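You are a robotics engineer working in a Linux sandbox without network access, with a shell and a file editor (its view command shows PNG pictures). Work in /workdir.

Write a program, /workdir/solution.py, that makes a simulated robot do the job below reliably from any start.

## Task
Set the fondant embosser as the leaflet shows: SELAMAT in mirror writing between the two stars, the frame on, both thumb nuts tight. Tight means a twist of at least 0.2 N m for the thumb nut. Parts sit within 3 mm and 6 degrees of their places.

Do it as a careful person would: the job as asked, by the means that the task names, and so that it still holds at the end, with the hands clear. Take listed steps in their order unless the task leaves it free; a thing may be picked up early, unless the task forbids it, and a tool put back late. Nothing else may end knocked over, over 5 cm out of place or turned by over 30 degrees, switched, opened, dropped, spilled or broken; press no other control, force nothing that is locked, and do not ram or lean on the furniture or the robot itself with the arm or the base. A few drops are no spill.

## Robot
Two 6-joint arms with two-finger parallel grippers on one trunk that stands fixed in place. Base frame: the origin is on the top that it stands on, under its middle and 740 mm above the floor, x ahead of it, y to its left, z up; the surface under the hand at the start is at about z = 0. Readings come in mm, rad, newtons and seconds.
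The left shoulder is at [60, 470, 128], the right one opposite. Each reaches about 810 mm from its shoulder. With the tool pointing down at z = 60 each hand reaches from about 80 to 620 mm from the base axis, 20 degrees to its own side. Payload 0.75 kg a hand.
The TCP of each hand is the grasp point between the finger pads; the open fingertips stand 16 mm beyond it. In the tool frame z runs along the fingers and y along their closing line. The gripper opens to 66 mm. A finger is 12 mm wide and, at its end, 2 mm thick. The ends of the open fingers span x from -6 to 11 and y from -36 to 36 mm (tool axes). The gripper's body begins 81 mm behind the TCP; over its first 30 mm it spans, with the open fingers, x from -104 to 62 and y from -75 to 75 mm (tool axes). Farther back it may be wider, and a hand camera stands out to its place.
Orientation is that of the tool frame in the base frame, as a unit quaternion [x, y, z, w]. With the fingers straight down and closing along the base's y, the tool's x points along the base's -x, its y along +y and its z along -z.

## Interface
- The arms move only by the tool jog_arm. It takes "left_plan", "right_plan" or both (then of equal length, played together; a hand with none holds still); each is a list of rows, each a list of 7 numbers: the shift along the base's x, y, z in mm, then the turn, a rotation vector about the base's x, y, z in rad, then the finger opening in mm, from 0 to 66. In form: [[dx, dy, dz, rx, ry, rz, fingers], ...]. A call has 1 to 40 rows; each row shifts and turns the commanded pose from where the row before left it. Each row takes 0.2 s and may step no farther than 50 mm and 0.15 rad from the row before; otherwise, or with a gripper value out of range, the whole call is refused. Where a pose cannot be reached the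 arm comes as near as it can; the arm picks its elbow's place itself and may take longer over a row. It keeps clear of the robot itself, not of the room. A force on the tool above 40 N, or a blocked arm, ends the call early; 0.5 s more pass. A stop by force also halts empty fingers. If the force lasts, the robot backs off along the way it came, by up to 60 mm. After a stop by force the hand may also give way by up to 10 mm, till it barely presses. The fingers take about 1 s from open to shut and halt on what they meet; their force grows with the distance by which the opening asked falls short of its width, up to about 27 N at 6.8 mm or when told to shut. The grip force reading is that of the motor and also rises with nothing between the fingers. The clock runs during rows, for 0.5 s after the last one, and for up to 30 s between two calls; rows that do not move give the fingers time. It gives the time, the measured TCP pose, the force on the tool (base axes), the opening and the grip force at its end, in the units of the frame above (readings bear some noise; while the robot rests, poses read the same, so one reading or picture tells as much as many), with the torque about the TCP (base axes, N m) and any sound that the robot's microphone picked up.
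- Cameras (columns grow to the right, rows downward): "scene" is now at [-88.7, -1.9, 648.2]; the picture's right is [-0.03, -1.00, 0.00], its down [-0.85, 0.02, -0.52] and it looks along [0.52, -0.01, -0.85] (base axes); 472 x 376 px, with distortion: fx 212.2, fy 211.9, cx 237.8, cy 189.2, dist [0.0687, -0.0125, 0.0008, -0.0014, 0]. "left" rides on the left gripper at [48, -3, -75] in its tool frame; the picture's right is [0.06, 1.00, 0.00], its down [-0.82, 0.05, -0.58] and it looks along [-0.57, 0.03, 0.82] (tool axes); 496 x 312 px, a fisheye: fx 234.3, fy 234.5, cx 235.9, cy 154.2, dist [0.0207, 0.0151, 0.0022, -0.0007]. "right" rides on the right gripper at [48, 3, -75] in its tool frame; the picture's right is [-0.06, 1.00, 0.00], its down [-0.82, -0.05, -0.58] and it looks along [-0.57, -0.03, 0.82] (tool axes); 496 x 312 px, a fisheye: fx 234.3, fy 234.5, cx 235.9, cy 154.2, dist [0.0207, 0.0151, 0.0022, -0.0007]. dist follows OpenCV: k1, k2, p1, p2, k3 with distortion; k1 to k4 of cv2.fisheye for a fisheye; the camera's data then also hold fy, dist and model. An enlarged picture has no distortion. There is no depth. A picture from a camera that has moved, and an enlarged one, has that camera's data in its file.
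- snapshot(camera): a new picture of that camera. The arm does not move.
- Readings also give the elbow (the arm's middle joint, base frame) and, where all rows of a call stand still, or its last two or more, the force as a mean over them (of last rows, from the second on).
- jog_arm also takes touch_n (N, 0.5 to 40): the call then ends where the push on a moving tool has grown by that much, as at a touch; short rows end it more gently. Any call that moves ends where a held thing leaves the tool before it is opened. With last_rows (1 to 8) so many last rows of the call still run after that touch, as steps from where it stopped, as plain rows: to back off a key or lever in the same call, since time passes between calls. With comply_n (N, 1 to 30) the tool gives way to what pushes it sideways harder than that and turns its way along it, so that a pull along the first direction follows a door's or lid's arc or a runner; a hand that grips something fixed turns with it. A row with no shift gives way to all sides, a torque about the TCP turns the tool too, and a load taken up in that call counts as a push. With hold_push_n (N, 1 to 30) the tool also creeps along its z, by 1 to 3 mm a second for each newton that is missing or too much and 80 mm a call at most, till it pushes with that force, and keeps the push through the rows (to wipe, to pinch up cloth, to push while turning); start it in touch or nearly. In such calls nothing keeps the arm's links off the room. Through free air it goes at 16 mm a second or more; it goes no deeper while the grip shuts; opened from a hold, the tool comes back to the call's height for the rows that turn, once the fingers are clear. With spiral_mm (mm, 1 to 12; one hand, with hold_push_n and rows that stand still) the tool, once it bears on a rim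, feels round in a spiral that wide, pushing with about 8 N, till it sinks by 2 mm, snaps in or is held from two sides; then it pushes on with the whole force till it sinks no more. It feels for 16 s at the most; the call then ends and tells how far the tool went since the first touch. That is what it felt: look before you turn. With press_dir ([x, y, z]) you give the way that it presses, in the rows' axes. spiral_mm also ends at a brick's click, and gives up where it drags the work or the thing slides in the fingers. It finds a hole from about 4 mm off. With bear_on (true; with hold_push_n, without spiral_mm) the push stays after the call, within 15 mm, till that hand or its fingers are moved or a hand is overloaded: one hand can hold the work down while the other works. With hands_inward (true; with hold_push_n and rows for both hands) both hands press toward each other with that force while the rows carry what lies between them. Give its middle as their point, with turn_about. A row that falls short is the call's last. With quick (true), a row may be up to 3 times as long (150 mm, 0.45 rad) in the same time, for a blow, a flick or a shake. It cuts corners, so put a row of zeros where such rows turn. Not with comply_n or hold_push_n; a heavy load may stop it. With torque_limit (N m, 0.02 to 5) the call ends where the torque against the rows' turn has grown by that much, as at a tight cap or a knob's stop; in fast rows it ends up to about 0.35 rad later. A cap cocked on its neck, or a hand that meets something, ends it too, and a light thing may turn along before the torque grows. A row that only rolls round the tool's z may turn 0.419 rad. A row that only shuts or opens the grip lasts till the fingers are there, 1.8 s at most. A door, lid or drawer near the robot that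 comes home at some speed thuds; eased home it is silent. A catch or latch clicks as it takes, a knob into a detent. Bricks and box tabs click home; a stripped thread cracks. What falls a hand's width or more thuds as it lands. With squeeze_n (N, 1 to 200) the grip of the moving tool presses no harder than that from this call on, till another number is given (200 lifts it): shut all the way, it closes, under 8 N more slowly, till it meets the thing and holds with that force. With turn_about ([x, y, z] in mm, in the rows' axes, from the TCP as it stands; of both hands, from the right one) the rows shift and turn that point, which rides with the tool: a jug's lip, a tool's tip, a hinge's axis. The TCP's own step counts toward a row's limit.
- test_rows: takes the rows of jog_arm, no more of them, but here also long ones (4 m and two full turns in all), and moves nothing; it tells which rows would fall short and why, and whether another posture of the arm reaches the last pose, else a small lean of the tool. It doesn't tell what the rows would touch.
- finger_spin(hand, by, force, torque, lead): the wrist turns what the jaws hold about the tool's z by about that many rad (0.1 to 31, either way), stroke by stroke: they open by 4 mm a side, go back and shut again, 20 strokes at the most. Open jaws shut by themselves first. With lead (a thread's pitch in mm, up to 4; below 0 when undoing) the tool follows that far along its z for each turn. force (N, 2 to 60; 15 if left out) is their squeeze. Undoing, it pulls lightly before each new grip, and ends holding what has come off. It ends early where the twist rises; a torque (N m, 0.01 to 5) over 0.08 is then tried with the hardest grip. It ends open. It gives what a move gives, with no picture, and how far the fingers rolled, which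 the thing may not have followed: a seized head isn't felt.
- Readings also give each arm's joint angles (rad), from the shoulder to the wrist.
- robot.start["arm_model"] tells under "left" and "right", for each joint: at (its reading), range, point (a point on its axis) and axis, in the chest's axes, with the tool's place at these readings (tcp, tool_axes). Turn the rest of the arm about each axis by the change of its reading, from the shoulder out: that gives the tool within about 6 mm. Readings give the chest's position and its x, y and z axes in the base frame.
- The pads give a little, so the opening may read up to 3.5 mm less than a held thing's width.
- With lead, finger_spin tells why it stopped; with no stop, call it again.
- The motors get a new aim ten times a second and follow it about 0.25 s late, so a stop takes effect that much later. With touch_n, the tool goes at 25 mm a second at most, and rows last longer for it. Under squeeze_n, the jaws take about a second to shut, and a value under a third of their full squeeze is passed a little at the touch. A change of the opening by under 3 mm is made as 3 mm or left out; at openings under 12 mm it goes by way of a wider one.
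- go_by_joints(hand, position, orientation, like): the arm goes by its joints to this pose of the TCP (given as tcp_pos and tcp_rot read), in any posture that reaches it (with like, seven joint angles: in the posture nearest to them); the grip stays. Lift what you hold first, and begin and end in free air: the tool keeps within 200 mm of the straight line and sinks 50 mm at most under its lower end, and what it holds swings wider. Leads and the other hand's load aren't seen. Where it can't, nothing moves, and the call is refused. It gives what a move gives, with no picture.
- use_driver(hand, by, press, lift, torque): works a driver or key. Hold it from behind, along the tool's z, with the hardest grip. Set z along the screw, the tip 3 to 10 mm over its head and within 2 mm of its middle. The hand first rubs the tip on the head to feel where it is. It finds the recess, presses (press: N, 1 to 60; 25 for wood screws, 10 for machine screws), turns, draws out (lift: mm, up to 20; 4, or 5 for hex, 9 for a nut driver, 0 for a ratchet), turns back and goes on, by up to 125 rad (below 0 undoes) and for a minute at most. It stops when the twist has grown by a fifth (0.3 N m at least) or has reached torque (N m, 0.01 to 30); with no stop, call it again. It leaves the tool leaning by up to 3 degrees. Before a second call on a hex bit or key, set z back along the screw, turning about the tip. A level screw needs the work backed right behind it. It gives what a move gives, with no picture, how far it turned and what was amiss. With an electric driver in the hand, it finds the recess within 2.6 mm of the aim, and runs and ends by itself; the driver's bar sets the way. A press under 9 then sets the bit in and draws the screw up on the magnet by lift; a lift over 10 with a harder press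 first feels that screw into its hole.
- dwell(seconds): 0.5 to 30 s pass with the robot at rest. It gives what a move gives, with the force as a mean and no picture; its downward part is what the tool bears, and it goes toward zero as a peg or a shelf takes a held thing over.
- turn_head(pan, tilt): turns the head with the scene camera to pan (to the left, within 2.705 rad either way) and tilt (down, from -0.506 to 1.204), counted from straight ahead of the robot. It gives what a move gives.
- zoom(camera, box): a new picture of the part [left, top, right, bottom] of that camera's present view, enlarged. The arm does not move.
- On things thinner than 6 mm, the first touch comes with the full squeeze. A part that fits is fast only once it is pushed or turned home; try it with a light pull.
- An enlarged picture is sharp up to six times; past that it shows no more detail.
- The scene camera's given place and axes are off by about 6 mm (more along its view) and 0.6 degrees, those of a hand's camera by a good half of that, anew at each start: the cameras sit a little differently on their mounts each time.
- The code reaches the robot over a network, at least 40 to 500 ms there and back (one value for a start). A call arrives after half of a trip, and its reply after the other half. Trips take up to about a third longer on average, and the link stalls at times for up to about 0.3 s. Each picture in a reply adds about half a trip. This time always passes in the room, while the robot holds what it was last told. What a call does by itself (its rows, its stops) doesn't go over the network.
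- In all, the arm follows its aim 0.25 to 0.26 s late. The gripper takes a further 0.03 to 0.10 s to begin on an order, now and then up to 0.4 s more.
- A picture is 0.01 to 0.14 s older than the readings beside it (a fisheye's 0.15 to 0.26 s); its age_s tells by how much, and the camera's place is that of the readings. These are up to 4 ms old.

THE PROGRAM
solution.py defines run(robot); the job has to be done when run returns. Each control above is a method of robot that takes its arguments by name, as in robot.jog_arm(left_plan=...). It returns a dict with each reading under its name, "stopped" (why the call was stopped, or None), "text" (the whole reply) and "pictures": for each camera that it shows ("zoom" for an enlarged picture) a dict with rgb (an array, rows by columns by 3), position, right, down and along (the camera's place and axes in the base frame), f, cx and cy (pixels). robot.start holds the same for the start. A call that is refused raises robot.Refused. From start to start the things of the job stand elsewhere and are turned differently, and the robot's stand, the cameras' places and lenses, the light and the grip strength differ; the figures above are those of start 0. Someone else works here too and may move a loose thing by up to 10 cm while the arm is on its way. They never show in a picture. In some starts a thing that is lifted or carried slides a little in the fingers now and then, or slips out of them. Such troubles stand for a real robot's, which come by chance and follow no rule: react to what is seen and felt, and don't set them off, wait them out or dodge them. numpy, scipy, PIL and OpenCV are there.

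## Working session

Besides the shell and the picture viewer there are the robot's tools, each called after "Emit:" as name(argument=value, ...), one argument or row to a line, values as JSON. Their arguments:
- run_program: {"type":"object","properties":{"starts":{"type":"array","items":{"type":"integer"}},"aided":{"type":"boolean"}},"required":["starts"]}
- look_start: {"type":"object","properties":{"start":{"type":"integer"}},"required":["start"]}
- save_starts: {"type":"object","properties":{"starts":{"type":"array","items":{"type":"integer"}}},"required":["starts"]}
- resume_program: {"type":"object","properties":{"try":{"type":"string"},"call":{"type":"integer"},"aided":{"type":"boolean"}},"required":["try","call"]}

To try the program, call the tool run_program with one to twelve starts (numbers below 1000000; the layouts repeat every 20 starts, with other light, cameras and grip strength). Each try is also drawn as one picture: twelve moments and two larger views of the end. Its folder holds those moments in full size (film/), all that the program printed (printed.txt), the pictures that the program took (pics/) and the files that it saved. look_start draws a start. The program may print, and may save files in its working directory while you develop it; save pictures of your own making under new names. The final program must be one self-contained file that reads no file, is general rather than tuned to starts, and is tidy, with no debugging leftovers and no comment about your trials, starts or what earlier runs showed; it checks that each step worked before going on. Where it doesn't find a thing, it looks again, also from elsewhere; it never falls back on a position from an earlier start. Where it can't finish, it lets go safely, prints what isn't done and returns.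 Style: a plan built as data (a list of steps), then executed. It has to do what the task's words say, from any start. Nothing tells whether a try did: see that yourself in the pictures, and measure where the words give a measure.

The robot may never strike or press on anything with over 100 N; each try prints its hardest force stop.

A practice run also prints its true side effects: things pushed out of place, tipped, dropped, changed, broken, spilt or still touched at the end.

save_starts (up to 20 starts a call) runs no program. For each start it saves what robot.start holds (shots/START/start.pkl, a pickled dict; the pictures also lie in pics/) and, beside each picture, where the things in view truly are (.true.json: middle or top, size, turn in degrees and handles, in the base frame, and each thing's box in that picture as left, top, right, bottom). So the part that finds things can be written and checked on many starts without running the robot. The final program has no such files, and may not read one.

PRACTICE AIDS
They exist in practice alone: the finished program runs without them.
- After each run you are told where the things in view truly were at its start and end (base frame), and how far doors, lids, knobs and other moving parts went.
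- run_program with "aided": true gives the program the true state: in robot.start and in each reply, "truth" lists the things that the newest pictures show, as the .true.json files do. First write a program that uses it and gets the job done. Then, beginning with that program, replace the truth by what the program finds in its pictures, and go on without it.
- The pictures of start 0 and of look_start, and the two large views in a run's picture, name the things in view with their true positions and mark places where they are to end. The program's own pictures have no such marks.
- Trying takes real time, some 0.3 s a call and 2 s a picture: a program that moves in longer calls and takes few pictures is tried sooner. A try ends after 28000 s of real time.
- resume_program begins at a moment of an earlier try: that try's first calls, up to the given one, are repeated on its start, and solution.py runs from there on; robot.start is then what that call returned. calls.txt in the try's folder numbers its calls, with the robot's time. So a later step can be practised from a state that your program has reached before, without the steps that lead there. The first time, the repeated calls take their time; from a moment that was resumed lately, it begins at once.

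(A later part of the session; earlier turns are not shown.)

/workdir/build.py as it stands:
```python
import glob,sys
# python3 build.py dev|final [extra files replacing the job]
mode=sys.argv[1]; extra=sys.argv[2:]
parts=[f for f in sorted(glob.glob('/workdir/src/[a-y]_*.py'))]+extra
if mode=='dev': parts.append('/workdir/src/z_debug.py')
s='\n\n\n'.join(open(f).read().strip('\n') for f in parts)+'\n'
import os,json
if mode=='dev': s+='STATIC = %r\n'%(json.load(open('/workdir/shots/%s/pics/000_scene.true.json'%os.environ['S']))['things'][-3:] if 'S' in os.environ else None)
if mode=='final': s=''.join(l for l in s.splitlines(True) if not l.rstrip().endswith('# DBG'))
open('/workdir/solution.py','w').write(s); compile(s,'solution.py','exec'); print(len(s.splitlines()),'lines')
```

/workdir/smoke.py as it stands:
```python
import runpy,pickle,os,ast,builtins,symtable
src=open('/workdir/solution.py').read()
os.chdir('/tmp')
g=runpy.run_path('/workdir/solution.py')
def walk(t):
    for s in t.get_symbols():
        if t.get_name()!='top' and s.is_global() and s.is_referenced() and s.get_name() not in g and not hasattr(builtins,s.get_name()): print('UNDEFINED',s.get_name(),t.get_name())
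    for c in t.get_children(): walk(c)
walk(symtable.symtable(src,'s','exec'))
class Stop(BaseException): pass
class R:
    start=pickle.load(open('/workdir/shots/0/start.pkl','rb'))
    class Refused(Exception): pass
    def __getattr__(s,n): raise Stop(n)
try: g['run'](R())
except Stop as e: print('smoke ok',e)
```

Emit:
run_program(
  starts=[220,222,230,232,233,236,239,241,242,244,249,251],
  aided=true,
)

```text
start 220: the program ran to its end; ended at 1058 s after 552 calls; force stops 0; side effects: none; picture: runs/051_start220/film.png
truly, at the start (base frame, mm): star tile middle [230.0, 268.0, 26.0], turned 48.0 degrees; letter t tile middle [239.0, -301.0, 26.0], turned 96.0 degrees; letter a tile middle [428.0, 157.0, 26.0], turned -172.0 degrees; letter m tile middle [352.0, -236.0, 26.0], turned -39.0 degrees; letter a tile middle [191.0, 4.0, 26.0], turned 34.0 degrees; letter l tile middle [188.0, -104.0, 26.0], turned 164.0 degrees; letter e tile middle [389.0, 216.0, 26.0], turned -17.0 degrees; letter s tile middle [366.0, 272.0, 26.0], turned 110.0 degrees; star tile middle [368.0, -285.0, 26.0], turned -92.0 degrees; clamp frame middle [425.0, -35.0, 28.0], turned -90.0 degrees; thumb nut middle [425.0, -245.0, 24.0], turned 180.0 degrees; thumb nut middle [425.0, -310.0, 24.0], turned 180.0 degrees; embosser bed middle [305.0, -35.0, 34.0], turned -90.0 degrees; embosser work board middle [325.0, -35.0, 12.0], turned -90.0 degrees; fondant embosser leaflet middle [642.0, -19.0, 133.0], turned -89.0 degrees
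truly, at the end (base frame, mm): star tile middle [304.0, 63.0, 38.0], turned 90.0 degrees; letter t tile middle [305.0, 39.0, 38.0], turned -90.0 degrees; letter a tile middle [306.0, -35.0, 38.0], turned -90.0 degrees; letter m tile middle [305.0, -11.0, 38.0], turned -89.0 degrees; letter a tile middle [305.0, 14.0, 38.0], turned -90.0 degrees; letter l tile middle [305.0, -60.0, 38.0], turned -90.0 degrees; letter e tile middle [305.0, -84.0, 38.0], turned -90.0 degrees; letter s tile middle [306.0, -108.0, 38.0], turned 90.0 degrees; star tile middle [305.0, -134.0, 38.0], turned -90.0 degrees; clamp frame middle [425.0, -35.0, 28.0], turned -90.0 degrees; thumb nut middle [425.0, -245.0, 24.0], turned 180.0 degrees; thumb nut middle [425.0, -310.0, 24.0], turned 180.0 degrees
seat the T in pocket 2: the part has slipped out of the fingers
seat the A in pocket 3: the part has slipped out of the fingers
seat the M in pocket 4: the part has slipped out of the fingers
seat the A in pocket 5: the part has slipped out of the fingers
seat the A in pocket 5: the part is not where it was
The embosser is set.
calls 552 pictures 248 cpu 149

start 222: the program ran to its end; ended at 1112 s after 460 calls; force stops 0; side effects: none; picture: runs/051_start222/film.png
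truly, at the start (base frame, mm): star tile middle [207.0, 235.0, 26.0], turned -110.0 degrees; letter t tile middle [203.0, -130.0, 26.0], turned -67.0 degrees; letter a tile middle [345.0, 225.0, 26.0], turned -87.0 degrees; letter m tile middle [345.0, -195.0, 26.0], turned -93.0 degrees; letter a tile middle [177.0, 8.0, 26.0], turned -79.0 degrees; letter l tile middle [213.0, -279.0, 26.0], turned 128.0 degrees; letter e tile middle [401.0, 367.0, 26.0], turned 108.0 degrees; letter s tile middle [281.0, 374.0, 26.0], turned -116.0 degrees; star tile middle [449.0, -349.0, 26.0], turned 142.0 degrees; clamp frame middle [425.0, 15.0, 28.0], turned -90.0 degrees; thumb nut middle [425.0, -195.0, 24.0], turned 180.0 degrees; thumb nut middle [428.0, -240.0, 24.0], turned 3.0 degrees; embosser bed middle [305.0, 15.0, 34.0], turned -90.0 degrees; embosser work board middle [325.0, 15.0, 12.0], turned -90.0 degrees; fondant embosser leaflet middle [605.0, 60.0, 133.0], turned -87.0 degrees
truly, at the end (base frame, mm): star tile middle [6.0, 77.0, 10.0], turned 64.0 degrees; letter t tile middle [305.0, 88.0, 38.0], turned -90.0 degrees; letter a tile middle [306.0, 15.0, 38.0], turned -90.0 degrees; letter m tile middle [306.0, 39.0, 38.0], turned -90.0 degrees; letter a tile middle [305.0, 64.0, 38.0], turned -90.0 degrees; letter l tile middle [306.0, -9.0, 38.0], turned -90.0 degrees; letter e tile middle [313.0, -6.0, 62.0], turned -90.0 degrees; letter s tile middle [281.0, 374.0, 26.0], turned -116.0 degrees; star tile middle [306.0, 113.0, 38.0], turned 90.0 degrees; clamp frame middle [425.0, 15.0, 28.0], turned -90.0 degrees; thumb nut middle [425.0, -195.0, 24.0], turned 180.0 degrees; thumb nut middle [428.0, -240.0, 24.0], turned 3.0 degrees
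seat the * in pocket 1: the part has slipped out of the fingers
seat the T in pocket 2: the part has slipped out of the fingers
seat the E in pocket 7: the part has slipped out of the fingers
seat the E in pocket 7: the part is not where it was
seat the E in pocket 7: the part is nowhere to be seen
Not done: seat the E in pocket 7; seat the S in pocket 8; seat the * in pocket 9; survey the row of tiles
calls 460 pictures 237 cpu 319

start 230: the program ran to its end; ended at 825 s after 512 calls; force stops 0; side effects: none; picture: runs/051_start230/film.png
truly, at the start (base frame, mm): star tile middle [214.0, 88.0, 26.0], turned 114.0 degrees; letter t tile middle [159.0, -325.0, 10.0], turned 17.0 degrees; letter a tile middle [376.0, 164.0, 26.0], turned -109.0 degrees; letter m tile middle [345.0, -245.0, 26.0], turned -93.0 degrees; letter a tile middle [185.0, 284.0, 26.0], turned -68.0 degrees; letter l tile middle [205.0, -177.0, 26.0], turned 158.0 degrees; letter e tile middle [416.0, 238.0, 26.0], turned 131.0 degrees; letter s tile middle [352.0, 205.0, 26.0], turned 104.0 degrees; star tile middle [327.0, -407.0, 26.0], turned -157.0 degrees; clamp frame middle [425.0, -35.0, 28.0], turned -90.0 degrees; thumb nut middle [425.0, -245.0, 24.0], turned 180.0 degrees; thumb nut middle [440.0, -296.0, 24.0], turned 134.0 degrees; embosser bed middle [305.0, -35.0, 34.0], turned -90.0 degrees; embosser work board middle [325.0, -35.0, 12.0], turned -90.0 degrees; fondant embosser leaflet middle [613.0, -152.0, 133.0], turned -83.0 degrees
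truly, at the end (base frame, mm): star tile middle [305.0, 63.0, 38.0], turned 90.0 degrees; letter t tile middle [304.0, 38.0, 38.0], turned -90.0 degrees; letter a tile middle [305.0, -35.0, 38.0], turned -90.0 degrees; letter m tile middle [306.0, -10.0, 38.0], turned -90.0 degrees; letter a tile middle [305.0, 13.0, 38.0], turned -90.0 degrees; letter l tile middle [305.0, -60.0, 38.0], turned -90.0 degrees; letter e tile middle [305.0, -84.0, 38.0], turned -90.0 degrees; letter s tile middle [304.0, -109.0, 38.0], turned 90.0 degrees; star tile middle [304.0, -134.0, 38.0], turned -90.0 degrees; clamp frame middle [425.0, -35.0, 28.0], turned -90.0 degrees; thumb nut middle [425.0, -245.0, 24.0], turned 180.0 degrees; thumb nut middle [440.0, -296.0, 24.0], turned 134.0 degrees; fondant embosser leaflet middle [613.0, -152.0, 133.0], turned -83.0 degrees
seat the A in pocket 3: the part has slipped out of the fingers
seat the M in pocket 4: the part has slipped out of the fingers
seat the A in pocket 5: the part has slipped out of the fingers
seat the * in pocket 9: the part has slipped out of the fingers
The embosser is set.
calls 512 pictures 212 cpu 120

start 232: the program ran to its end; ended at 1016 s after 513 calls; force stops 0; side effects: none; picture: runs/051_start232/film.png
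truly, at the start (base frame, mm): star tile middle [209.0, 120.0, 26.0], turned 118.0 degrees; letter t tile middle [265.0, -260.0, 26.0], turned -142.0 degrees; letter a tile middle [284.0, 162.0, 26.0], turned 166.0 degrees; letter m tile middle [316.0, -231.0, 26.0], turned -26.0 degrees; letter a tile middle [191.0, 28.0, 26.0], turned -34.0 degrees; letter l tile middle [207.0, -363.0, 26.0], turned -28.0 degrees; letter e tile middle [329.0, 321.0, 26.0], turned -13.0 degrees; letter s tile middle [278.0, 335.0, 26.0], turned -24.0 degrees; star tile middle [396.0, -408.0, 26.0], turned 86.0 degrees; clamp frame middle [425.0, -35.0, 28.0], turned -90.0 degrees; thumb nut middle [425.0, -245.0, 24.0], turned 180.0 degrees; thumb nut middle [425.0, -310.0, 24.0], turned 180.0 degrees; embosser bed middle [305.0, -35.0, 34.0], turned -90.0 degrees; embosser work board middle [325.0, -35.0, 12.0], turned -90.0 degrees; fondant embosser leaflet middle [603.0, -37.0, 133.0], turned -92.0 degrees
truly, at the end (base frame, mm): star tile middle [305.0, 63.0, 38.0], turned 89.0 degrees; letter t tile middle [306.0, 38.0, 38.0], turned -90.0 degrees; letter a tile middle [305.0, -35.0, 38.0], turned -90.0 degrees; letter m tile middle [305.0, -11.0, 38.0], turned -90.0 degrees; letter a tile middle [306.0, 14.0, 38.0], turned -90.0 degrees; letter l tile middle [304.0, -60.0, 38.0], turned -90.0 degrees; letter e tile middle [306.0, -84.0, 38.0], turned -90.0 degrees; letter s tile middle [304.0, -109.0, 38.0], turned -90.0 degrees; star tile middle [304.0, -134.0, 38.0], turned 90.0 degrees; clamp frame middle [425.0, -35.0, 28.0], turned -90.0 degrees; thumb nut middle [425.0, -245.0, 24.0], turned 180.0 degrees; thumb nut middle [425.0, -310.0, 24.0], turned 180.0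 degrees; embosser bed middle [305.0, -35.0, 34.0], turned -90.0 degrees
seat the T in pocket 2: the part has slipped out of the fingers
seat the A in pocket 3: the part has slipped out of the fingers
seat the A in pocket 3: the part is not where it was
seat the M in pocket 4: the part has slipped out of the fingers
seat the L in pocket 6: the part has slipped out of the fingers
The embosser is set.
calls 513 pictures 205 cpu 190

start 233: the program ran to its end; ended at 1107 s after 388 calls; force stops 0; side effects: none; picture: runs/051_start233/film.png
truly, at the start (base frame, mm): star tile middle [225.0, 73.0, 26.0], turned -3.0 degrees; letter t tile middle [269.0, -397.0, 26.0], turned 133.0 degrees; letter a tile middle [395.0, 161.0, 26.0], turned 150.0 degrees; letter m tile middle [371.0, -206.0, 26.0], turned 171.0 degrees; letter a tile middle [234.0, 5.0, 26.0], turned 89.0 degrees; letter l tile middle [202.0, -136.0, 26.0], turned -26.0 degrees; letter e tile middle [397.0, 322.0, 26.0], turned 154.0 degrees; letter s tile middle [325.0, 296.0, 26.0], turned -141.0 degrees; star tile middle [374.0, -338.0, 26.0], turned -120.0 degrees; clamp frame middle [425.0, -35.0, 28.0], turned -90.0 degrees; thumb nut middle [425.0, -245.0, 24.0], turned 180.0 degrees; thumb nut middle [440.0, -298.0, 24.0], turned 88.0 degrees; embosser bed middle [305.0, -35.0, 34.0], turned -90.0 degrees; embosser work board middle [325.0, -35.0, 12.0], turned -90.0 degrees; fondant embosser leaflet middle [636.0, -61.0, 133.0], turned -98.0 degrees
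truly, at the end (base frame, mm): star tile middle [305.0, 63.0, 38.0], turned -90.0 degrees; letter t tile middle [305.0, 39.0, 38.0], turned -90.0 degrees; letter a tile middle [395.0, 161.0, 26.0], turned 150.0 degrees; letter m tile middle [305.0, -15.0, 39.0], turned -84.0 degrees; letter a tile middle [305.0, 14.0, 38.0], turned -90.0 degrees; letter l tile middle [239.0, -223.0, 26.0], turned -26.0 degrees; letter e tile middle [397.0, 322.0, 26.0], turned 154.0 degrees; letter s tile middle [325.0, 296.0, 26.0], turned -141.0 degrees; star tile middle [374.0, -338.0, 26.0], turned -120.0 degrees; clamp frame middle [425.0, -35.0, 28.0], turned -90.0 degrees; thumb nut middle [425.0, -245.0, 24.0], turned 180.0 degrees; thumb nut middle [440.0, -298.0, 24.0], turned 88.0 degrees
seat the * in pocket 1: the part has slipped out of the fingers
seat the T in pocket 2: the part has slipped out of the fingers
seat the M in pocket 4: the part has slipped out of the fingers
seat the M in pocket 4: the part is not where it was
seat the M in pocket 4: the part is nowhere to be seen
Not done: seat the M in pocket 4; seat the A in pocket 5; seat the L in pocket 6; seat the E in pocket 7; seat the S in pocket 8; seat the * in pocket
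calls 388 pictures 213 cpu 495

start 236: the program ran to its end; ended at 883 s after 453 calls; force stops 0; side effects: none; picture: runs/051_start236/film.png
truly, at the start (base frame, mm): star tile middle [179.0, 129.0, 26.0], turned -62.0 degrees; letter t tile middle [210.0, -155.0, 26.0], turned -21.0 degrees; letter a tile middle [462.0, 115.0, 26.0], turned -96.0 degrees; letter m tile middle [345.0, -295.0, 26.0], turned -93.0 degrees; letter a tile middle [202.0, -211.0, 26.0], turned 86.0 degrees; letter l tile middle [193.0, -343.0, 26.0], turned 139.0 degrees; letter e tile middle [457.0, 202.0, 26.0], turned 123.0 degrees; letter s tile middle [349.0, 152.0, 26.0], turned -87.0 degrees; star tile middle [304.0, -458.0, 26.0], turned -72.0 degrees; clamp frame middle [425.0, -85.0, 28.0], turned -90.0 degrees; thumb nut middle [425.0, -295.0, 24.0], turned 180.0 degrees; thumb nut middle [425.0, -360.0, 24.0], turned 180.0 degrees; embosser bed middle [305.0, -85.0, 34.0], turned -90.0 degrees; embosser work board middle [325.0, -85.0, 12.0], turned -90.0 degrees; fondant embosser leaflet middle [596.0, -69.0, 133.0], turned -91.0 degrees
truly, at the end (base frame, mm): star tile middle [305.0, 13.0, 38.0], turned -90.0 degrees; letter t tile middle [305.0, -11.0, 38.0], turned -90.0 degrees; letter a tile middle [305.0, -36.0, 38.0], turned -91.0 degrees; letter m tile middle [305.0, -61.0, 38.0], turned -89.0 degrees; letter a tile middle [305.0, -86.0, 38.0], turned -90.0 degrees; letter l tile middle [305.0, -109.0, 38.0], turned -90.0 degrees; letter e tile middle [305.0, -134.0, 38.0], turned -90.0 degrees; letter s tile middle [305.0, -159.0, 38.0], turned 90.0 degrees; star tile middle [305.0, -184.0, 38.0], turned -90.0 degrees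; clamp frame middle [425.0, -85.0, 28.0], turned -90.0 degrees; thumb nut middle [425.0, -295.0, 24.0], turned 180.0 degrees; thumb nut middle [425.0, -360.0, 24.0], turned 180.0 degrees; embosser bed middle [305.0, -85.0, 34.0], turned -90.0 degrees; embosser work board middle [325.0, -85.0, 12.0], turned -90.0 degrees
seat the A in pocket 3: the part is not where it was
seat the A in pocket 3: the part has slipped out of the fingers
seat the M in pocket 4: the part has slipped out of the fingers
seat the A in pocket 5: the part has slipped out of the fingers
seat the S in pocket 8: the part has slipped out of the fingers
The embosser is set.
calls 453 pictures 196 cpu 163

start 239: the program ran to its end; ended at 829 s after 453 calls; force stops 0; side effects: none; picture: runs/051_start239/film.png
truly, at the start (base frame, mm): star tile middle [232.0, -70.0, 26.0], turned 53.0 degrees; letter t tile middle [229.0, -340.0, 26.0], turned -115.0 degrees; letter a tile middle [472.0, 181.0, 26.0], turned -177.0 degrees; letter m tile middle [345.0, -245.0, 26.0], turned -93.0 degrees; letter a tile middle [228.0, 223.0, 26.0], turned -123.0 degrees; letter l tile middle [258.0, -286.0, 26.0], turned 113.0 degrees; letter e tile middle [386.0, 297.0, 26.0], turned -65.0 degrees; letter s tile middle [275.0, 306.0, 26.0], turned 161.0 degrees; star tile middle [323.0, -388.0, 26.0], turned -25.0 degrees; clamp frame middle [425.0, -35.0, 28.0], turned -90.0 degrees; thumb nut middle [425.0, -245.0, 24.0], turned 180.0 degrees; thumb nut middle [444.0, -307.0, 24.0], turned 168.0 degrees; embosser bed middle [305.0, -35.0, 34.0], turned -90.0 degrees; embosser work board middle [325.0, -35.0, 12.0], turned -90.0 degrees; fondant embosser leaflet middle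 [631.0, -22.0, 133.0], turned -90.0 degrees
truly, at the end (base frame, mm): star tile middle [305.0, 63.0, 38.0], turned -90.0 degrees; letter t tile middle [306.0, 39.0, 38.0], turned -90.0 degrees; letter a tile middle [305.0, -35.0, 38.0], turned -90.0 degrees; letter m tile middle [306.0, -11.0, 38.0], turned -90.0 degrees; letter a tile middle [305.0, 14.0, 38.0], turned -90.0 degrees; letter l tile middle [305.0, -60.0, 38.0], turned -89.0 degrees; letter e tile middle [305.0, -85.0, 38.0], turned -90.0 degrees; letter s tile middle [304.0, -109.0, 38.0], turned 90.0 degrees; star tile middle [305.0, -134.0, 38.0], turned -90.0 degrees; clamp frame middle [425.0, -35.0, 28.0], turned -90.0 degrees; thumb nut middle [425.0, -245.0, 24.0], turned 180.0 degrees; thumb nut middle [444.0, -307.0, 24.0], turned 168.0 degrees
seat the T in pocket 2: the part has slipped out of the fingers
seat the A in pocket 3: the part has slipped out of the fingers
seat the E in pocket 7: the part has slipped out of the fingers
seat the S in pocket 8: the part has slipped out of the fingers
The embosser is set.
calls 453 pictures 208 cpu 89

start 241: the program ran to its end; ended at 1150 s after 557 calls; force stops 0; side effects: none; picture: runs/051_start241/film.png
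truly, at the start (base frame, mm): star tile middle [178.0, 211.0, 26.0], turned -96.0 degrees; letter t tile middle [176.0, -262.0, 26.0], turned -118.0 degrees; letter a tile middle [334.0, 158.0, 26.0], turned -106.0 degrees; letter m tile middle [304.0, -245.0, 26.0], turned -121.0 degrees; letter a tile middle [233.0, 325.0, 26.0], turned -60.0 degrees; letter l tile middle [228.0, -113.0, 26.0], turned 15.0 degrees; letter e tile middle [372.0, 317.0, 26.0], turned 139.0 degrees; letter s tile middle [422.0, 186.0, 26.0], turned -11.0 degrees; star tile middle [329.0, -350.0, 26.0], turned 13.0 degrees; clamp frame middle [425.0, -35.0, 28.0], turned -90.0 degrees; thumb nut middle [425.0, -245.0, 24.0], turned 180.0 degrees; thumb nut middle [425.0, -310.0, 24.0], turned 180.0 degrees; embosser bed middle [305.0, -35.0, 34.0], turned -90.0 degrees; embosser work board middle [325.0, -35.0, 12.0], turned -90.0 degrees; fondant embosser leaflet middle [615.0, 90.0, 133.0], turned -91.0 degrees
truly, at the end (base frame, mm): star tile middle [305.0, 63.0, 38.0], turned -90.0 degrees; letter t tile middle [306.0, 39.0, 38.0], turned -90.0 degrees; letter a tile middle [305.0, 14.0, 38.0], turned -91.0 degrees; letter m tile middle [304.0, -10.0, 38.0], turned -90.0 degrees; letter a tile middle [305.0, -35.0, 38.0], turned -90.0 degrees; letter l tile middle [305.0, -59.0, 38.0], turned -91.0 degrees; letter e tile middle [305.0, -84.0, 38.0], turned -91.0 degrees; letter s tile middle [304.0, -109.0, 38.0], turned 90.0 degrees; star tile middle [304.0, -134.0, 38.0], turned 90.0 degrees; clamp frame middle [425.0, -35.0, 28.0], turned -90.0 degrees; thumb nut middle [425.0, -245.0, 24.0], turned 180.0 degrees; thumb nut middle [425.0, -310.0, 24.0], turned 180.0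 degrees; embosser bed middle [305.0, -35.0, 34.0], turned -90.0 degrees
seat the M in pocket 4: the part has slipped out of the fingers
seat the A in pocket 5: the part has slipped out of the fingers
seat the E in pocket 7: the part has slipped out of the fingers
seat the S in pocket 8: the part has slipped out of the fingers
The embosser is set.
calls 557 pictures 234 cpu 177

start 242: the program ran to its end; ended at 775 s after 469 calls; force stops 0; side effects: none; picture: runs/051_start242/film.png
truly, at the start (base frame, mm): star tile middle [207.0, 235.0, 26.0], turned -110.0 degrees; letter t tile middle [203.0, -130.0, 26.0], turned -67.0 degrees; letter a tile middle [345.0, 225.0, 26.0], turned -87.0 degrees; letter m tile middle [345.0, -195.0, 26.0], turned -93.0 degrees; letter a tile middle [177.0, 8.0, 26.0], turned -79.0 degrees; letter l tile middle [213.0, -279.0, 26.0], turned 128.0 degrees; letter e tile middle [401.0, 367.0, 26.0], turned 108.0 degrees; letter s tile middle [281.0, 374.0, 26.0], turned -116.0 degrees; star tile middle [449.0, -349.0, 26.0], turned 142.0 degrees; clamp frame middle [425.0, 15.0, 28.0], turned -90.0 degrees; thumb nut middle [425.0, -195.0, 24.0], turned 180.0 degrees; thumb nut middle [428.0, -240.0, 24.0], turned 3.0 degrees; embosser bed middle [305.0, 15.0, 34.0], turned -90.0 degrees; embosser work board middle [325.0, 15.0, 12.0], turned -90.0 degrees; fondant embosser leaflet middle [605.0, 60.0, 133.0], turned -87.0 degrees
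truly, at the end (base frame, mm): star tile middle [304.0, 113.0, 38.0], turned -90.0 degrees; letter t tile middle [305.0, 88.0, 38.0], turned -90.0 degrees; letter a tile middle [305.0, 15.0, 38.0], turned -90.0 degrees; letter m tile middle [305.0, 40.0, 38.0], turned -90.0 degrees; letter a tile middle [305.0, 64.0, 38.0], turned -90.0 degrees; letter l tile middle [306.0, -9.0, 38.0], turned -90.0 degrees; letter e tile middle [305.0, -34.0, 38.0], turned -90.0 degrees; letter s tile middle [305.0, -58.0, 38.0], turned -90.0 degrees; star tile middle [306.0, -84.0, 38.0], turned 90.0 degrees; clamp frame middle [425.0, 15.0, 28.0], turned -90.0 degrees; thumb nut middle [425.0, -195.0, 24.0], turned 180.0 degrees; thumb nut middle [428.0, -240.0, 24.0], turned 3.0 degrees
seat the M in pocket 4: the part has slipped out of the fingers
seat the A in pocket 5: the part has slipped out of the fingers
seat the E in pocket 7: the part has slipped out of the fingers
seat the * in pocket 9: the part has slipped out of the fingers
The embosser is set.
calls 469 pictures 214 cpu 119

start 244: the program ran to its end; ended at 1304 s after 595 calls; force stops 0; side effects: none; picture: runs/051_start244/film.png
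truly, at the start (base frame, mm): star tile middle [228.0, 318.0, 26.0], turned 54.0 degrees; letter t tile middle [204.0, -140.0, 26.0], turned -124.0 degrees; letter a tile middle [387.0, 159.0, 26.0], turned 45.0 degrees; letter m tile middle [369.0, -236.0, 26.0], turned 73.0 degrees; letter a tile middle [197.0, 139.0, 26.0], turned -63.0 degrees; letter l tile middle [218.0, 37.0, 26.0], turned 28.0 degrees; letter e tile middle [308.0, 200.0, 26.0], turned 114.0 degrees; letter s tile middle [416.0, 272.0, 26.0], turned 164.0 degrees; star tile middle [403.0, -394.0, 26.0], turned 30.0 degrees; clamp frame middle [425.0, -35.0, 28.0], turned -90.0 degrees; thumb nut middle [420.0, -237.0, 24.0], turned 162.0 degrees; thumb nut middle [425.0, -310.0, 24.0], turned 180.0 degrees; embosser bed middle [305.0, -35.0, 34.0], turned -90.0 degrees; embosser work board middle [325.0, -35.0, 12.0], turned -90.0 degrees; fondant embosser leaflet middle [620.0, -87.0, 133.0], turned -89.0 degrees
truly, at the end (base frame, mm): star tile middle [305.0, 63.0, 38.0], turned -90.0 degrees; letter t tile middle [305.0, 38.0, 38.0], turned -90.0 degrees; letter a tile middle [305.0, -35.0, 38.0], turned -90.0 degrees; letter m tile middle [305.0, -10.0, 38.0], turned -91.0 degrees; letter a tile middle [306.0, 13.0, 38.0], turned -90.0 degrees; letter l tile middle [305.0, -60.0, 38.0], turned -90.0 degrees; letter e tile middle [305.0, -84.0, 38.0], turned -90.0 degrees; letter s tile middle [305.0, -109.0, 38.0], turned 90.0 degrees; star tile middle [305.0, -134.0, 38.0], turned -90.0 degrees; clamp frame middle [425.0, -35.0, 28.0], turned -90.0 degrees; thumb nut middle [420.0, -237.0, 24.0], turned 162.0 degrees; thumb nut middle [425.0, -310.0, 24.0], turned 180.0 degrees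; embosser bed middle [305.0, -35.0, 34.0], turned -90.0 degrees
seat the * in pocket 1: the part has slipped out of the fingers
seat the T in pocket 2: the part has slipped out of the fingers
seat the M in pocket 4: the part has slipped out of the fingers
seat the S in pocket 8: the part has slipped out of the fingers
seat the S in pocket 8: the part is not where it was
The embosser is set.
calls 595 pictures 243 cpu 230

start 249: the program ran to its end; ended at 1320 s after 551 calls; force stops 0; side effects: none; picture: runs/051_start249/film.png
truly, at the start (base frame, mm): star tile middle [270.0, 320.0, 26.0], turned -146.0 degrees; letter t tile middle [203.0, -134.0, 26.0], turned -167.0 degrees; letter a tile middle [370.0, 51.0, 26.0], turned 174.0 degrees; letter m tile middle [347.0, -228.0, 26.0], turned -93.0 degrees; letter a tile middle [202.0, 21.0, 26.0], turned 119.0 degrees; letter l tile middle [217.0, -213.0, 26.0], turned 47.0 degrees; letter e tile middle [394.0, 317.0, 26.0], turned -97.0 degrees; letter s tile middle [452.0, 259.0, 26.0], turned -157.0 degrees; star tile middle [381.0, -373.0, 26.0], turned 168.0 degrees; clamp frame middle [425.0, -35.0, 28.0], turned -90.0 degrees; thumb nut middle [407.0, -252.0, 24.0], turned 123.0 degrees; thumb nut middle [423.0, -320.0, 24.0], turned 59.0 degrees; embosser bed middle [305.0, -35.0, 34.0], turned -90.0 degrees; embosser work board middle [325.0, -35.0, 12.0], turned -90.0 degrees; fondant embosser leaflet middle [620.0, 1.0, 133.0], turned -94.0 degrees
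truly, at the end (base frame, mm): star tile middle [305.0, 63.0, 38.0], turned -90.0 degrees; letter t tile middle [304.0, 39.0, 38.0], turned -90.0 degrees; letter a tile middle [305.0, 14.0, 38.0], turned -90.0 degrees; letter m tile middle [305.0, -10.0, 38.0], turned -90.0 degrees; letter a tile middle [305.0, -36.0, 38.0], turned -90.0 degrees; letter l tile middle [305.0, -59.0, 38.0], turned -90.0 degrees; letter e tile middle [302.0, -84.0, 43.0], turned -94.0 degrees; letter s tile middle [452.0, 259.0, 26.0], turned -157.0 degrees; star tile middle [381.0, -373.0, 26.0], turned 168.0 degrees; clamp frame middle [425.0, -35.0, 28.0], turned -90.0 degrees; thumb nut middle [407.0, -252.0, 24.0], turned 123.0 degrees; thumb nut middle [423.0, -320.0, 24.0], turned 59.0 degrees
seat the T in pocket 2: the part has slipped out of the fingers
seat the M in pocket 4: the part has slipped out of the fingers
seat the L in pocket 6: the part has slipped out of the fingers
seat the L in pocket 6: the part is not where it was
seat the E in pocket 7: the part has slipped out of the fingers
seat the E in pocket 7: the part is not where it was
seat the E in pocket 7: the part is nowhere to be seen
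Not done: seat the E in pocket 7; seat the S in pocket 8; seat the * in pocket 9; survey the row of tiles
calls 551 pictures 294 cpu 563

start 251: the program ran to its end; ended at 970 s after 517 calls; force stops 0; side effects: none; picture: runs/051_start251/film.png
truly, at the start (base frame, mm): star tile middle [248.0, 255.0, 26.0], turned -102.0 degrees; letter t tile middle [216.0, -19.0, 26.0], turned 52.0 degrees; letter a tile middle [396.0, 163.0, 26.0], turned -164.0 degrees; letter m tile middle [283.0, -228.0, 26.0], turned -50.0 degrees; letter a tile middle [235.0, 162.0, 26.0], turned 80.0 degrees; letter l tile middle [180.0, -110.0, 26.0], turned -31.0 degrees; letter e tile middle [468.0, 209.0, 26.0], turned -152.0 degrees; letter s tile middle [347.0, 270.0, 26.0], turned -34.0 degrees; star tile middle [430.0, -384.0, 26.0], turned -11.0 degrees; clamp frame middle [425.0, -35.0, 28.0], turned -90.0 degrees; thumb nut middle [433.0, -225.0, 24.0], turned -159.0 degrees; thumb nut middle [425.0, -310.0, 24.0], turned 180.0 degrees; embosser bed middle [305.0, -35.0, 34.0], turned -90.0 degrees; embosser work board middle [325.0, -35.0, 12.0], turned -90.0 degrees; fondant embosser leaflet middle [637.0, -105.0, 133.0], turned -85.0 degrees
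truly, at the end (base frame, mm): star tile middle [305.0, 63.0, 38.0], turned -90.0 degrees; letter t tile middle [306.0, 38.0, 38.0], turned -90.0 degrees; letter a tile middle [304.0, 14.0, 38.0], turned -90.0 degrees; letter m tile middle [306.0, -11.0, 38.0], turned -90.0 degrees; letter a tile middle [305.0, -35.0, 38.0], turned -90.0 degrees; letter l tile middle [306.0, -60.0, 38.0], turned -90.0 degrees; letter e tile middle [305.0, -84.0, 38.0], turned -90.0 degrees; letter s tile middle [304.0, -109.0, 38.0], turned -90.0 degrees; star tile middle [305.0, -134.0, 38.0], turned 90.0 degrees; clamp frame middle [425.0, -35.0, 28.0], turned -90.0 degrees; thumb nut middle [433.0, -225.0, 24.0], turned -159.0 degrees; thumb nut middle [425.0, -310.0, 24.0], turned 180.0 degrees; embosser bed middle [305.0, -35.0, 34.0], turned -90.0 degrees
seat the * in pocket 1: the part has slipped out of the fingers
seat the T in pocket 2: the part has slipped out of the fingers
seat the A in pocket 3: the part has slipped out of the fingers
seat the L in pocket 6: the part has slipped out of the fingers
The embosser is set.
calls 517 pictures 208 cpu 190
```

```bash
cd /workdir && ls && ls src && wc -l src/*.py && ls runs | tail -15
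```

```text
build.py
bundle.py
cal2.py
cal_arm.py
cal_bed.py
cal_tile.py
dev.py
edit.py
kin.py
lib0.py
mont.py
pics
plot.py
runs
shots
smoke.py
solution.py
solution_final_046.py.txt
solution_final_049.py.txt
src
src_bak_039
src_bak_043
src_bak_044
src_bak_045
src_bak_047pre
src_bak_048
start0
tmp
v0.py
a_geom.py
b_shapes.py
c_view.py
d_arm.py
e_world.py
f_survey.py
g_job.py
z_debug.py
   105 src/a_geom.py
   237 src/b_shapes.py
   267 src/c_view.py
   319 src/d_arm.py
   343 src/e_world.py
   274 src/f_survey.py
   405 src/g_job.py
    54 src/z_debug.py
  2004 total
050_start236
050_start239
050_start241
051_start220
051_start222
051_start230
051_start232
051_start233
051_start236
051_start239
051_start241
051_start242
051_start244
051_start249
051_start251
```

```bash
cd /workdir && python3 build.py final && python3 smoke.py; wc -l solution.py; cp -r src src_bak_051; for s in 222 233 249; do echo "=== $s"; cat runs/051_start$s/printed.txt | tail -20; done
```

```text
1931 lines
smoke ok jog_arm
1931 solution.py
=== 222
seat the * in pocket 1: the part has slipped out of the fingers
seat the T in pocket 2: the part has slipped out of the fingers
seat the E in pocket 7: the part has slipped out of the fingers
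seat the E in pocket 7: the part is not where it was
seat the E in pocket 7: the part is nowhere to be seen
Not done: seat the E in pocket 7; seat the S in pocket 8; seat the * in pocket 9; survey the row of tiles
calls 460 pictures 237 cpu 319
=== 233
seat the * in pocket 1: the part has slipped out of the fingers
seat the T in pocket 2: the part has slipped out of the fingers
seat the M in pocket 4: the part has slipped out of the fingers
seat the M in pocket 4: the part is not where it was
seat the M in pocket 4: the part is nowhere to be seen
Not done: seat the M in pocket 4; seat the A in pocket 5; seat the L in pocket 6; seat the E in pocket 7; seat the S in pocket 8; seat the * in pocket
calls 388 pictures 213 cpu 495
=== 249
seat the T in pocket 2: the part has slipped out of the fingers
seat the M in pocket 4: the part has slipped out of the fingers
seat the L in pocket 6: the part has slipped out of the fingers
seat the L in pocket 6: the part is not where it was
seat the E in pocket 7: the part has slipped out of the fingers
seat the E in pocket 7: the part is not where it was
seat the E in pocket 7: the part is nowhere to be seen
Not done: seat the E in pocket 7; seat the S in pocket 8; seat the * in pocket 9; survey the row of tiles
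calls 551 pictures 294 cpu 563
```

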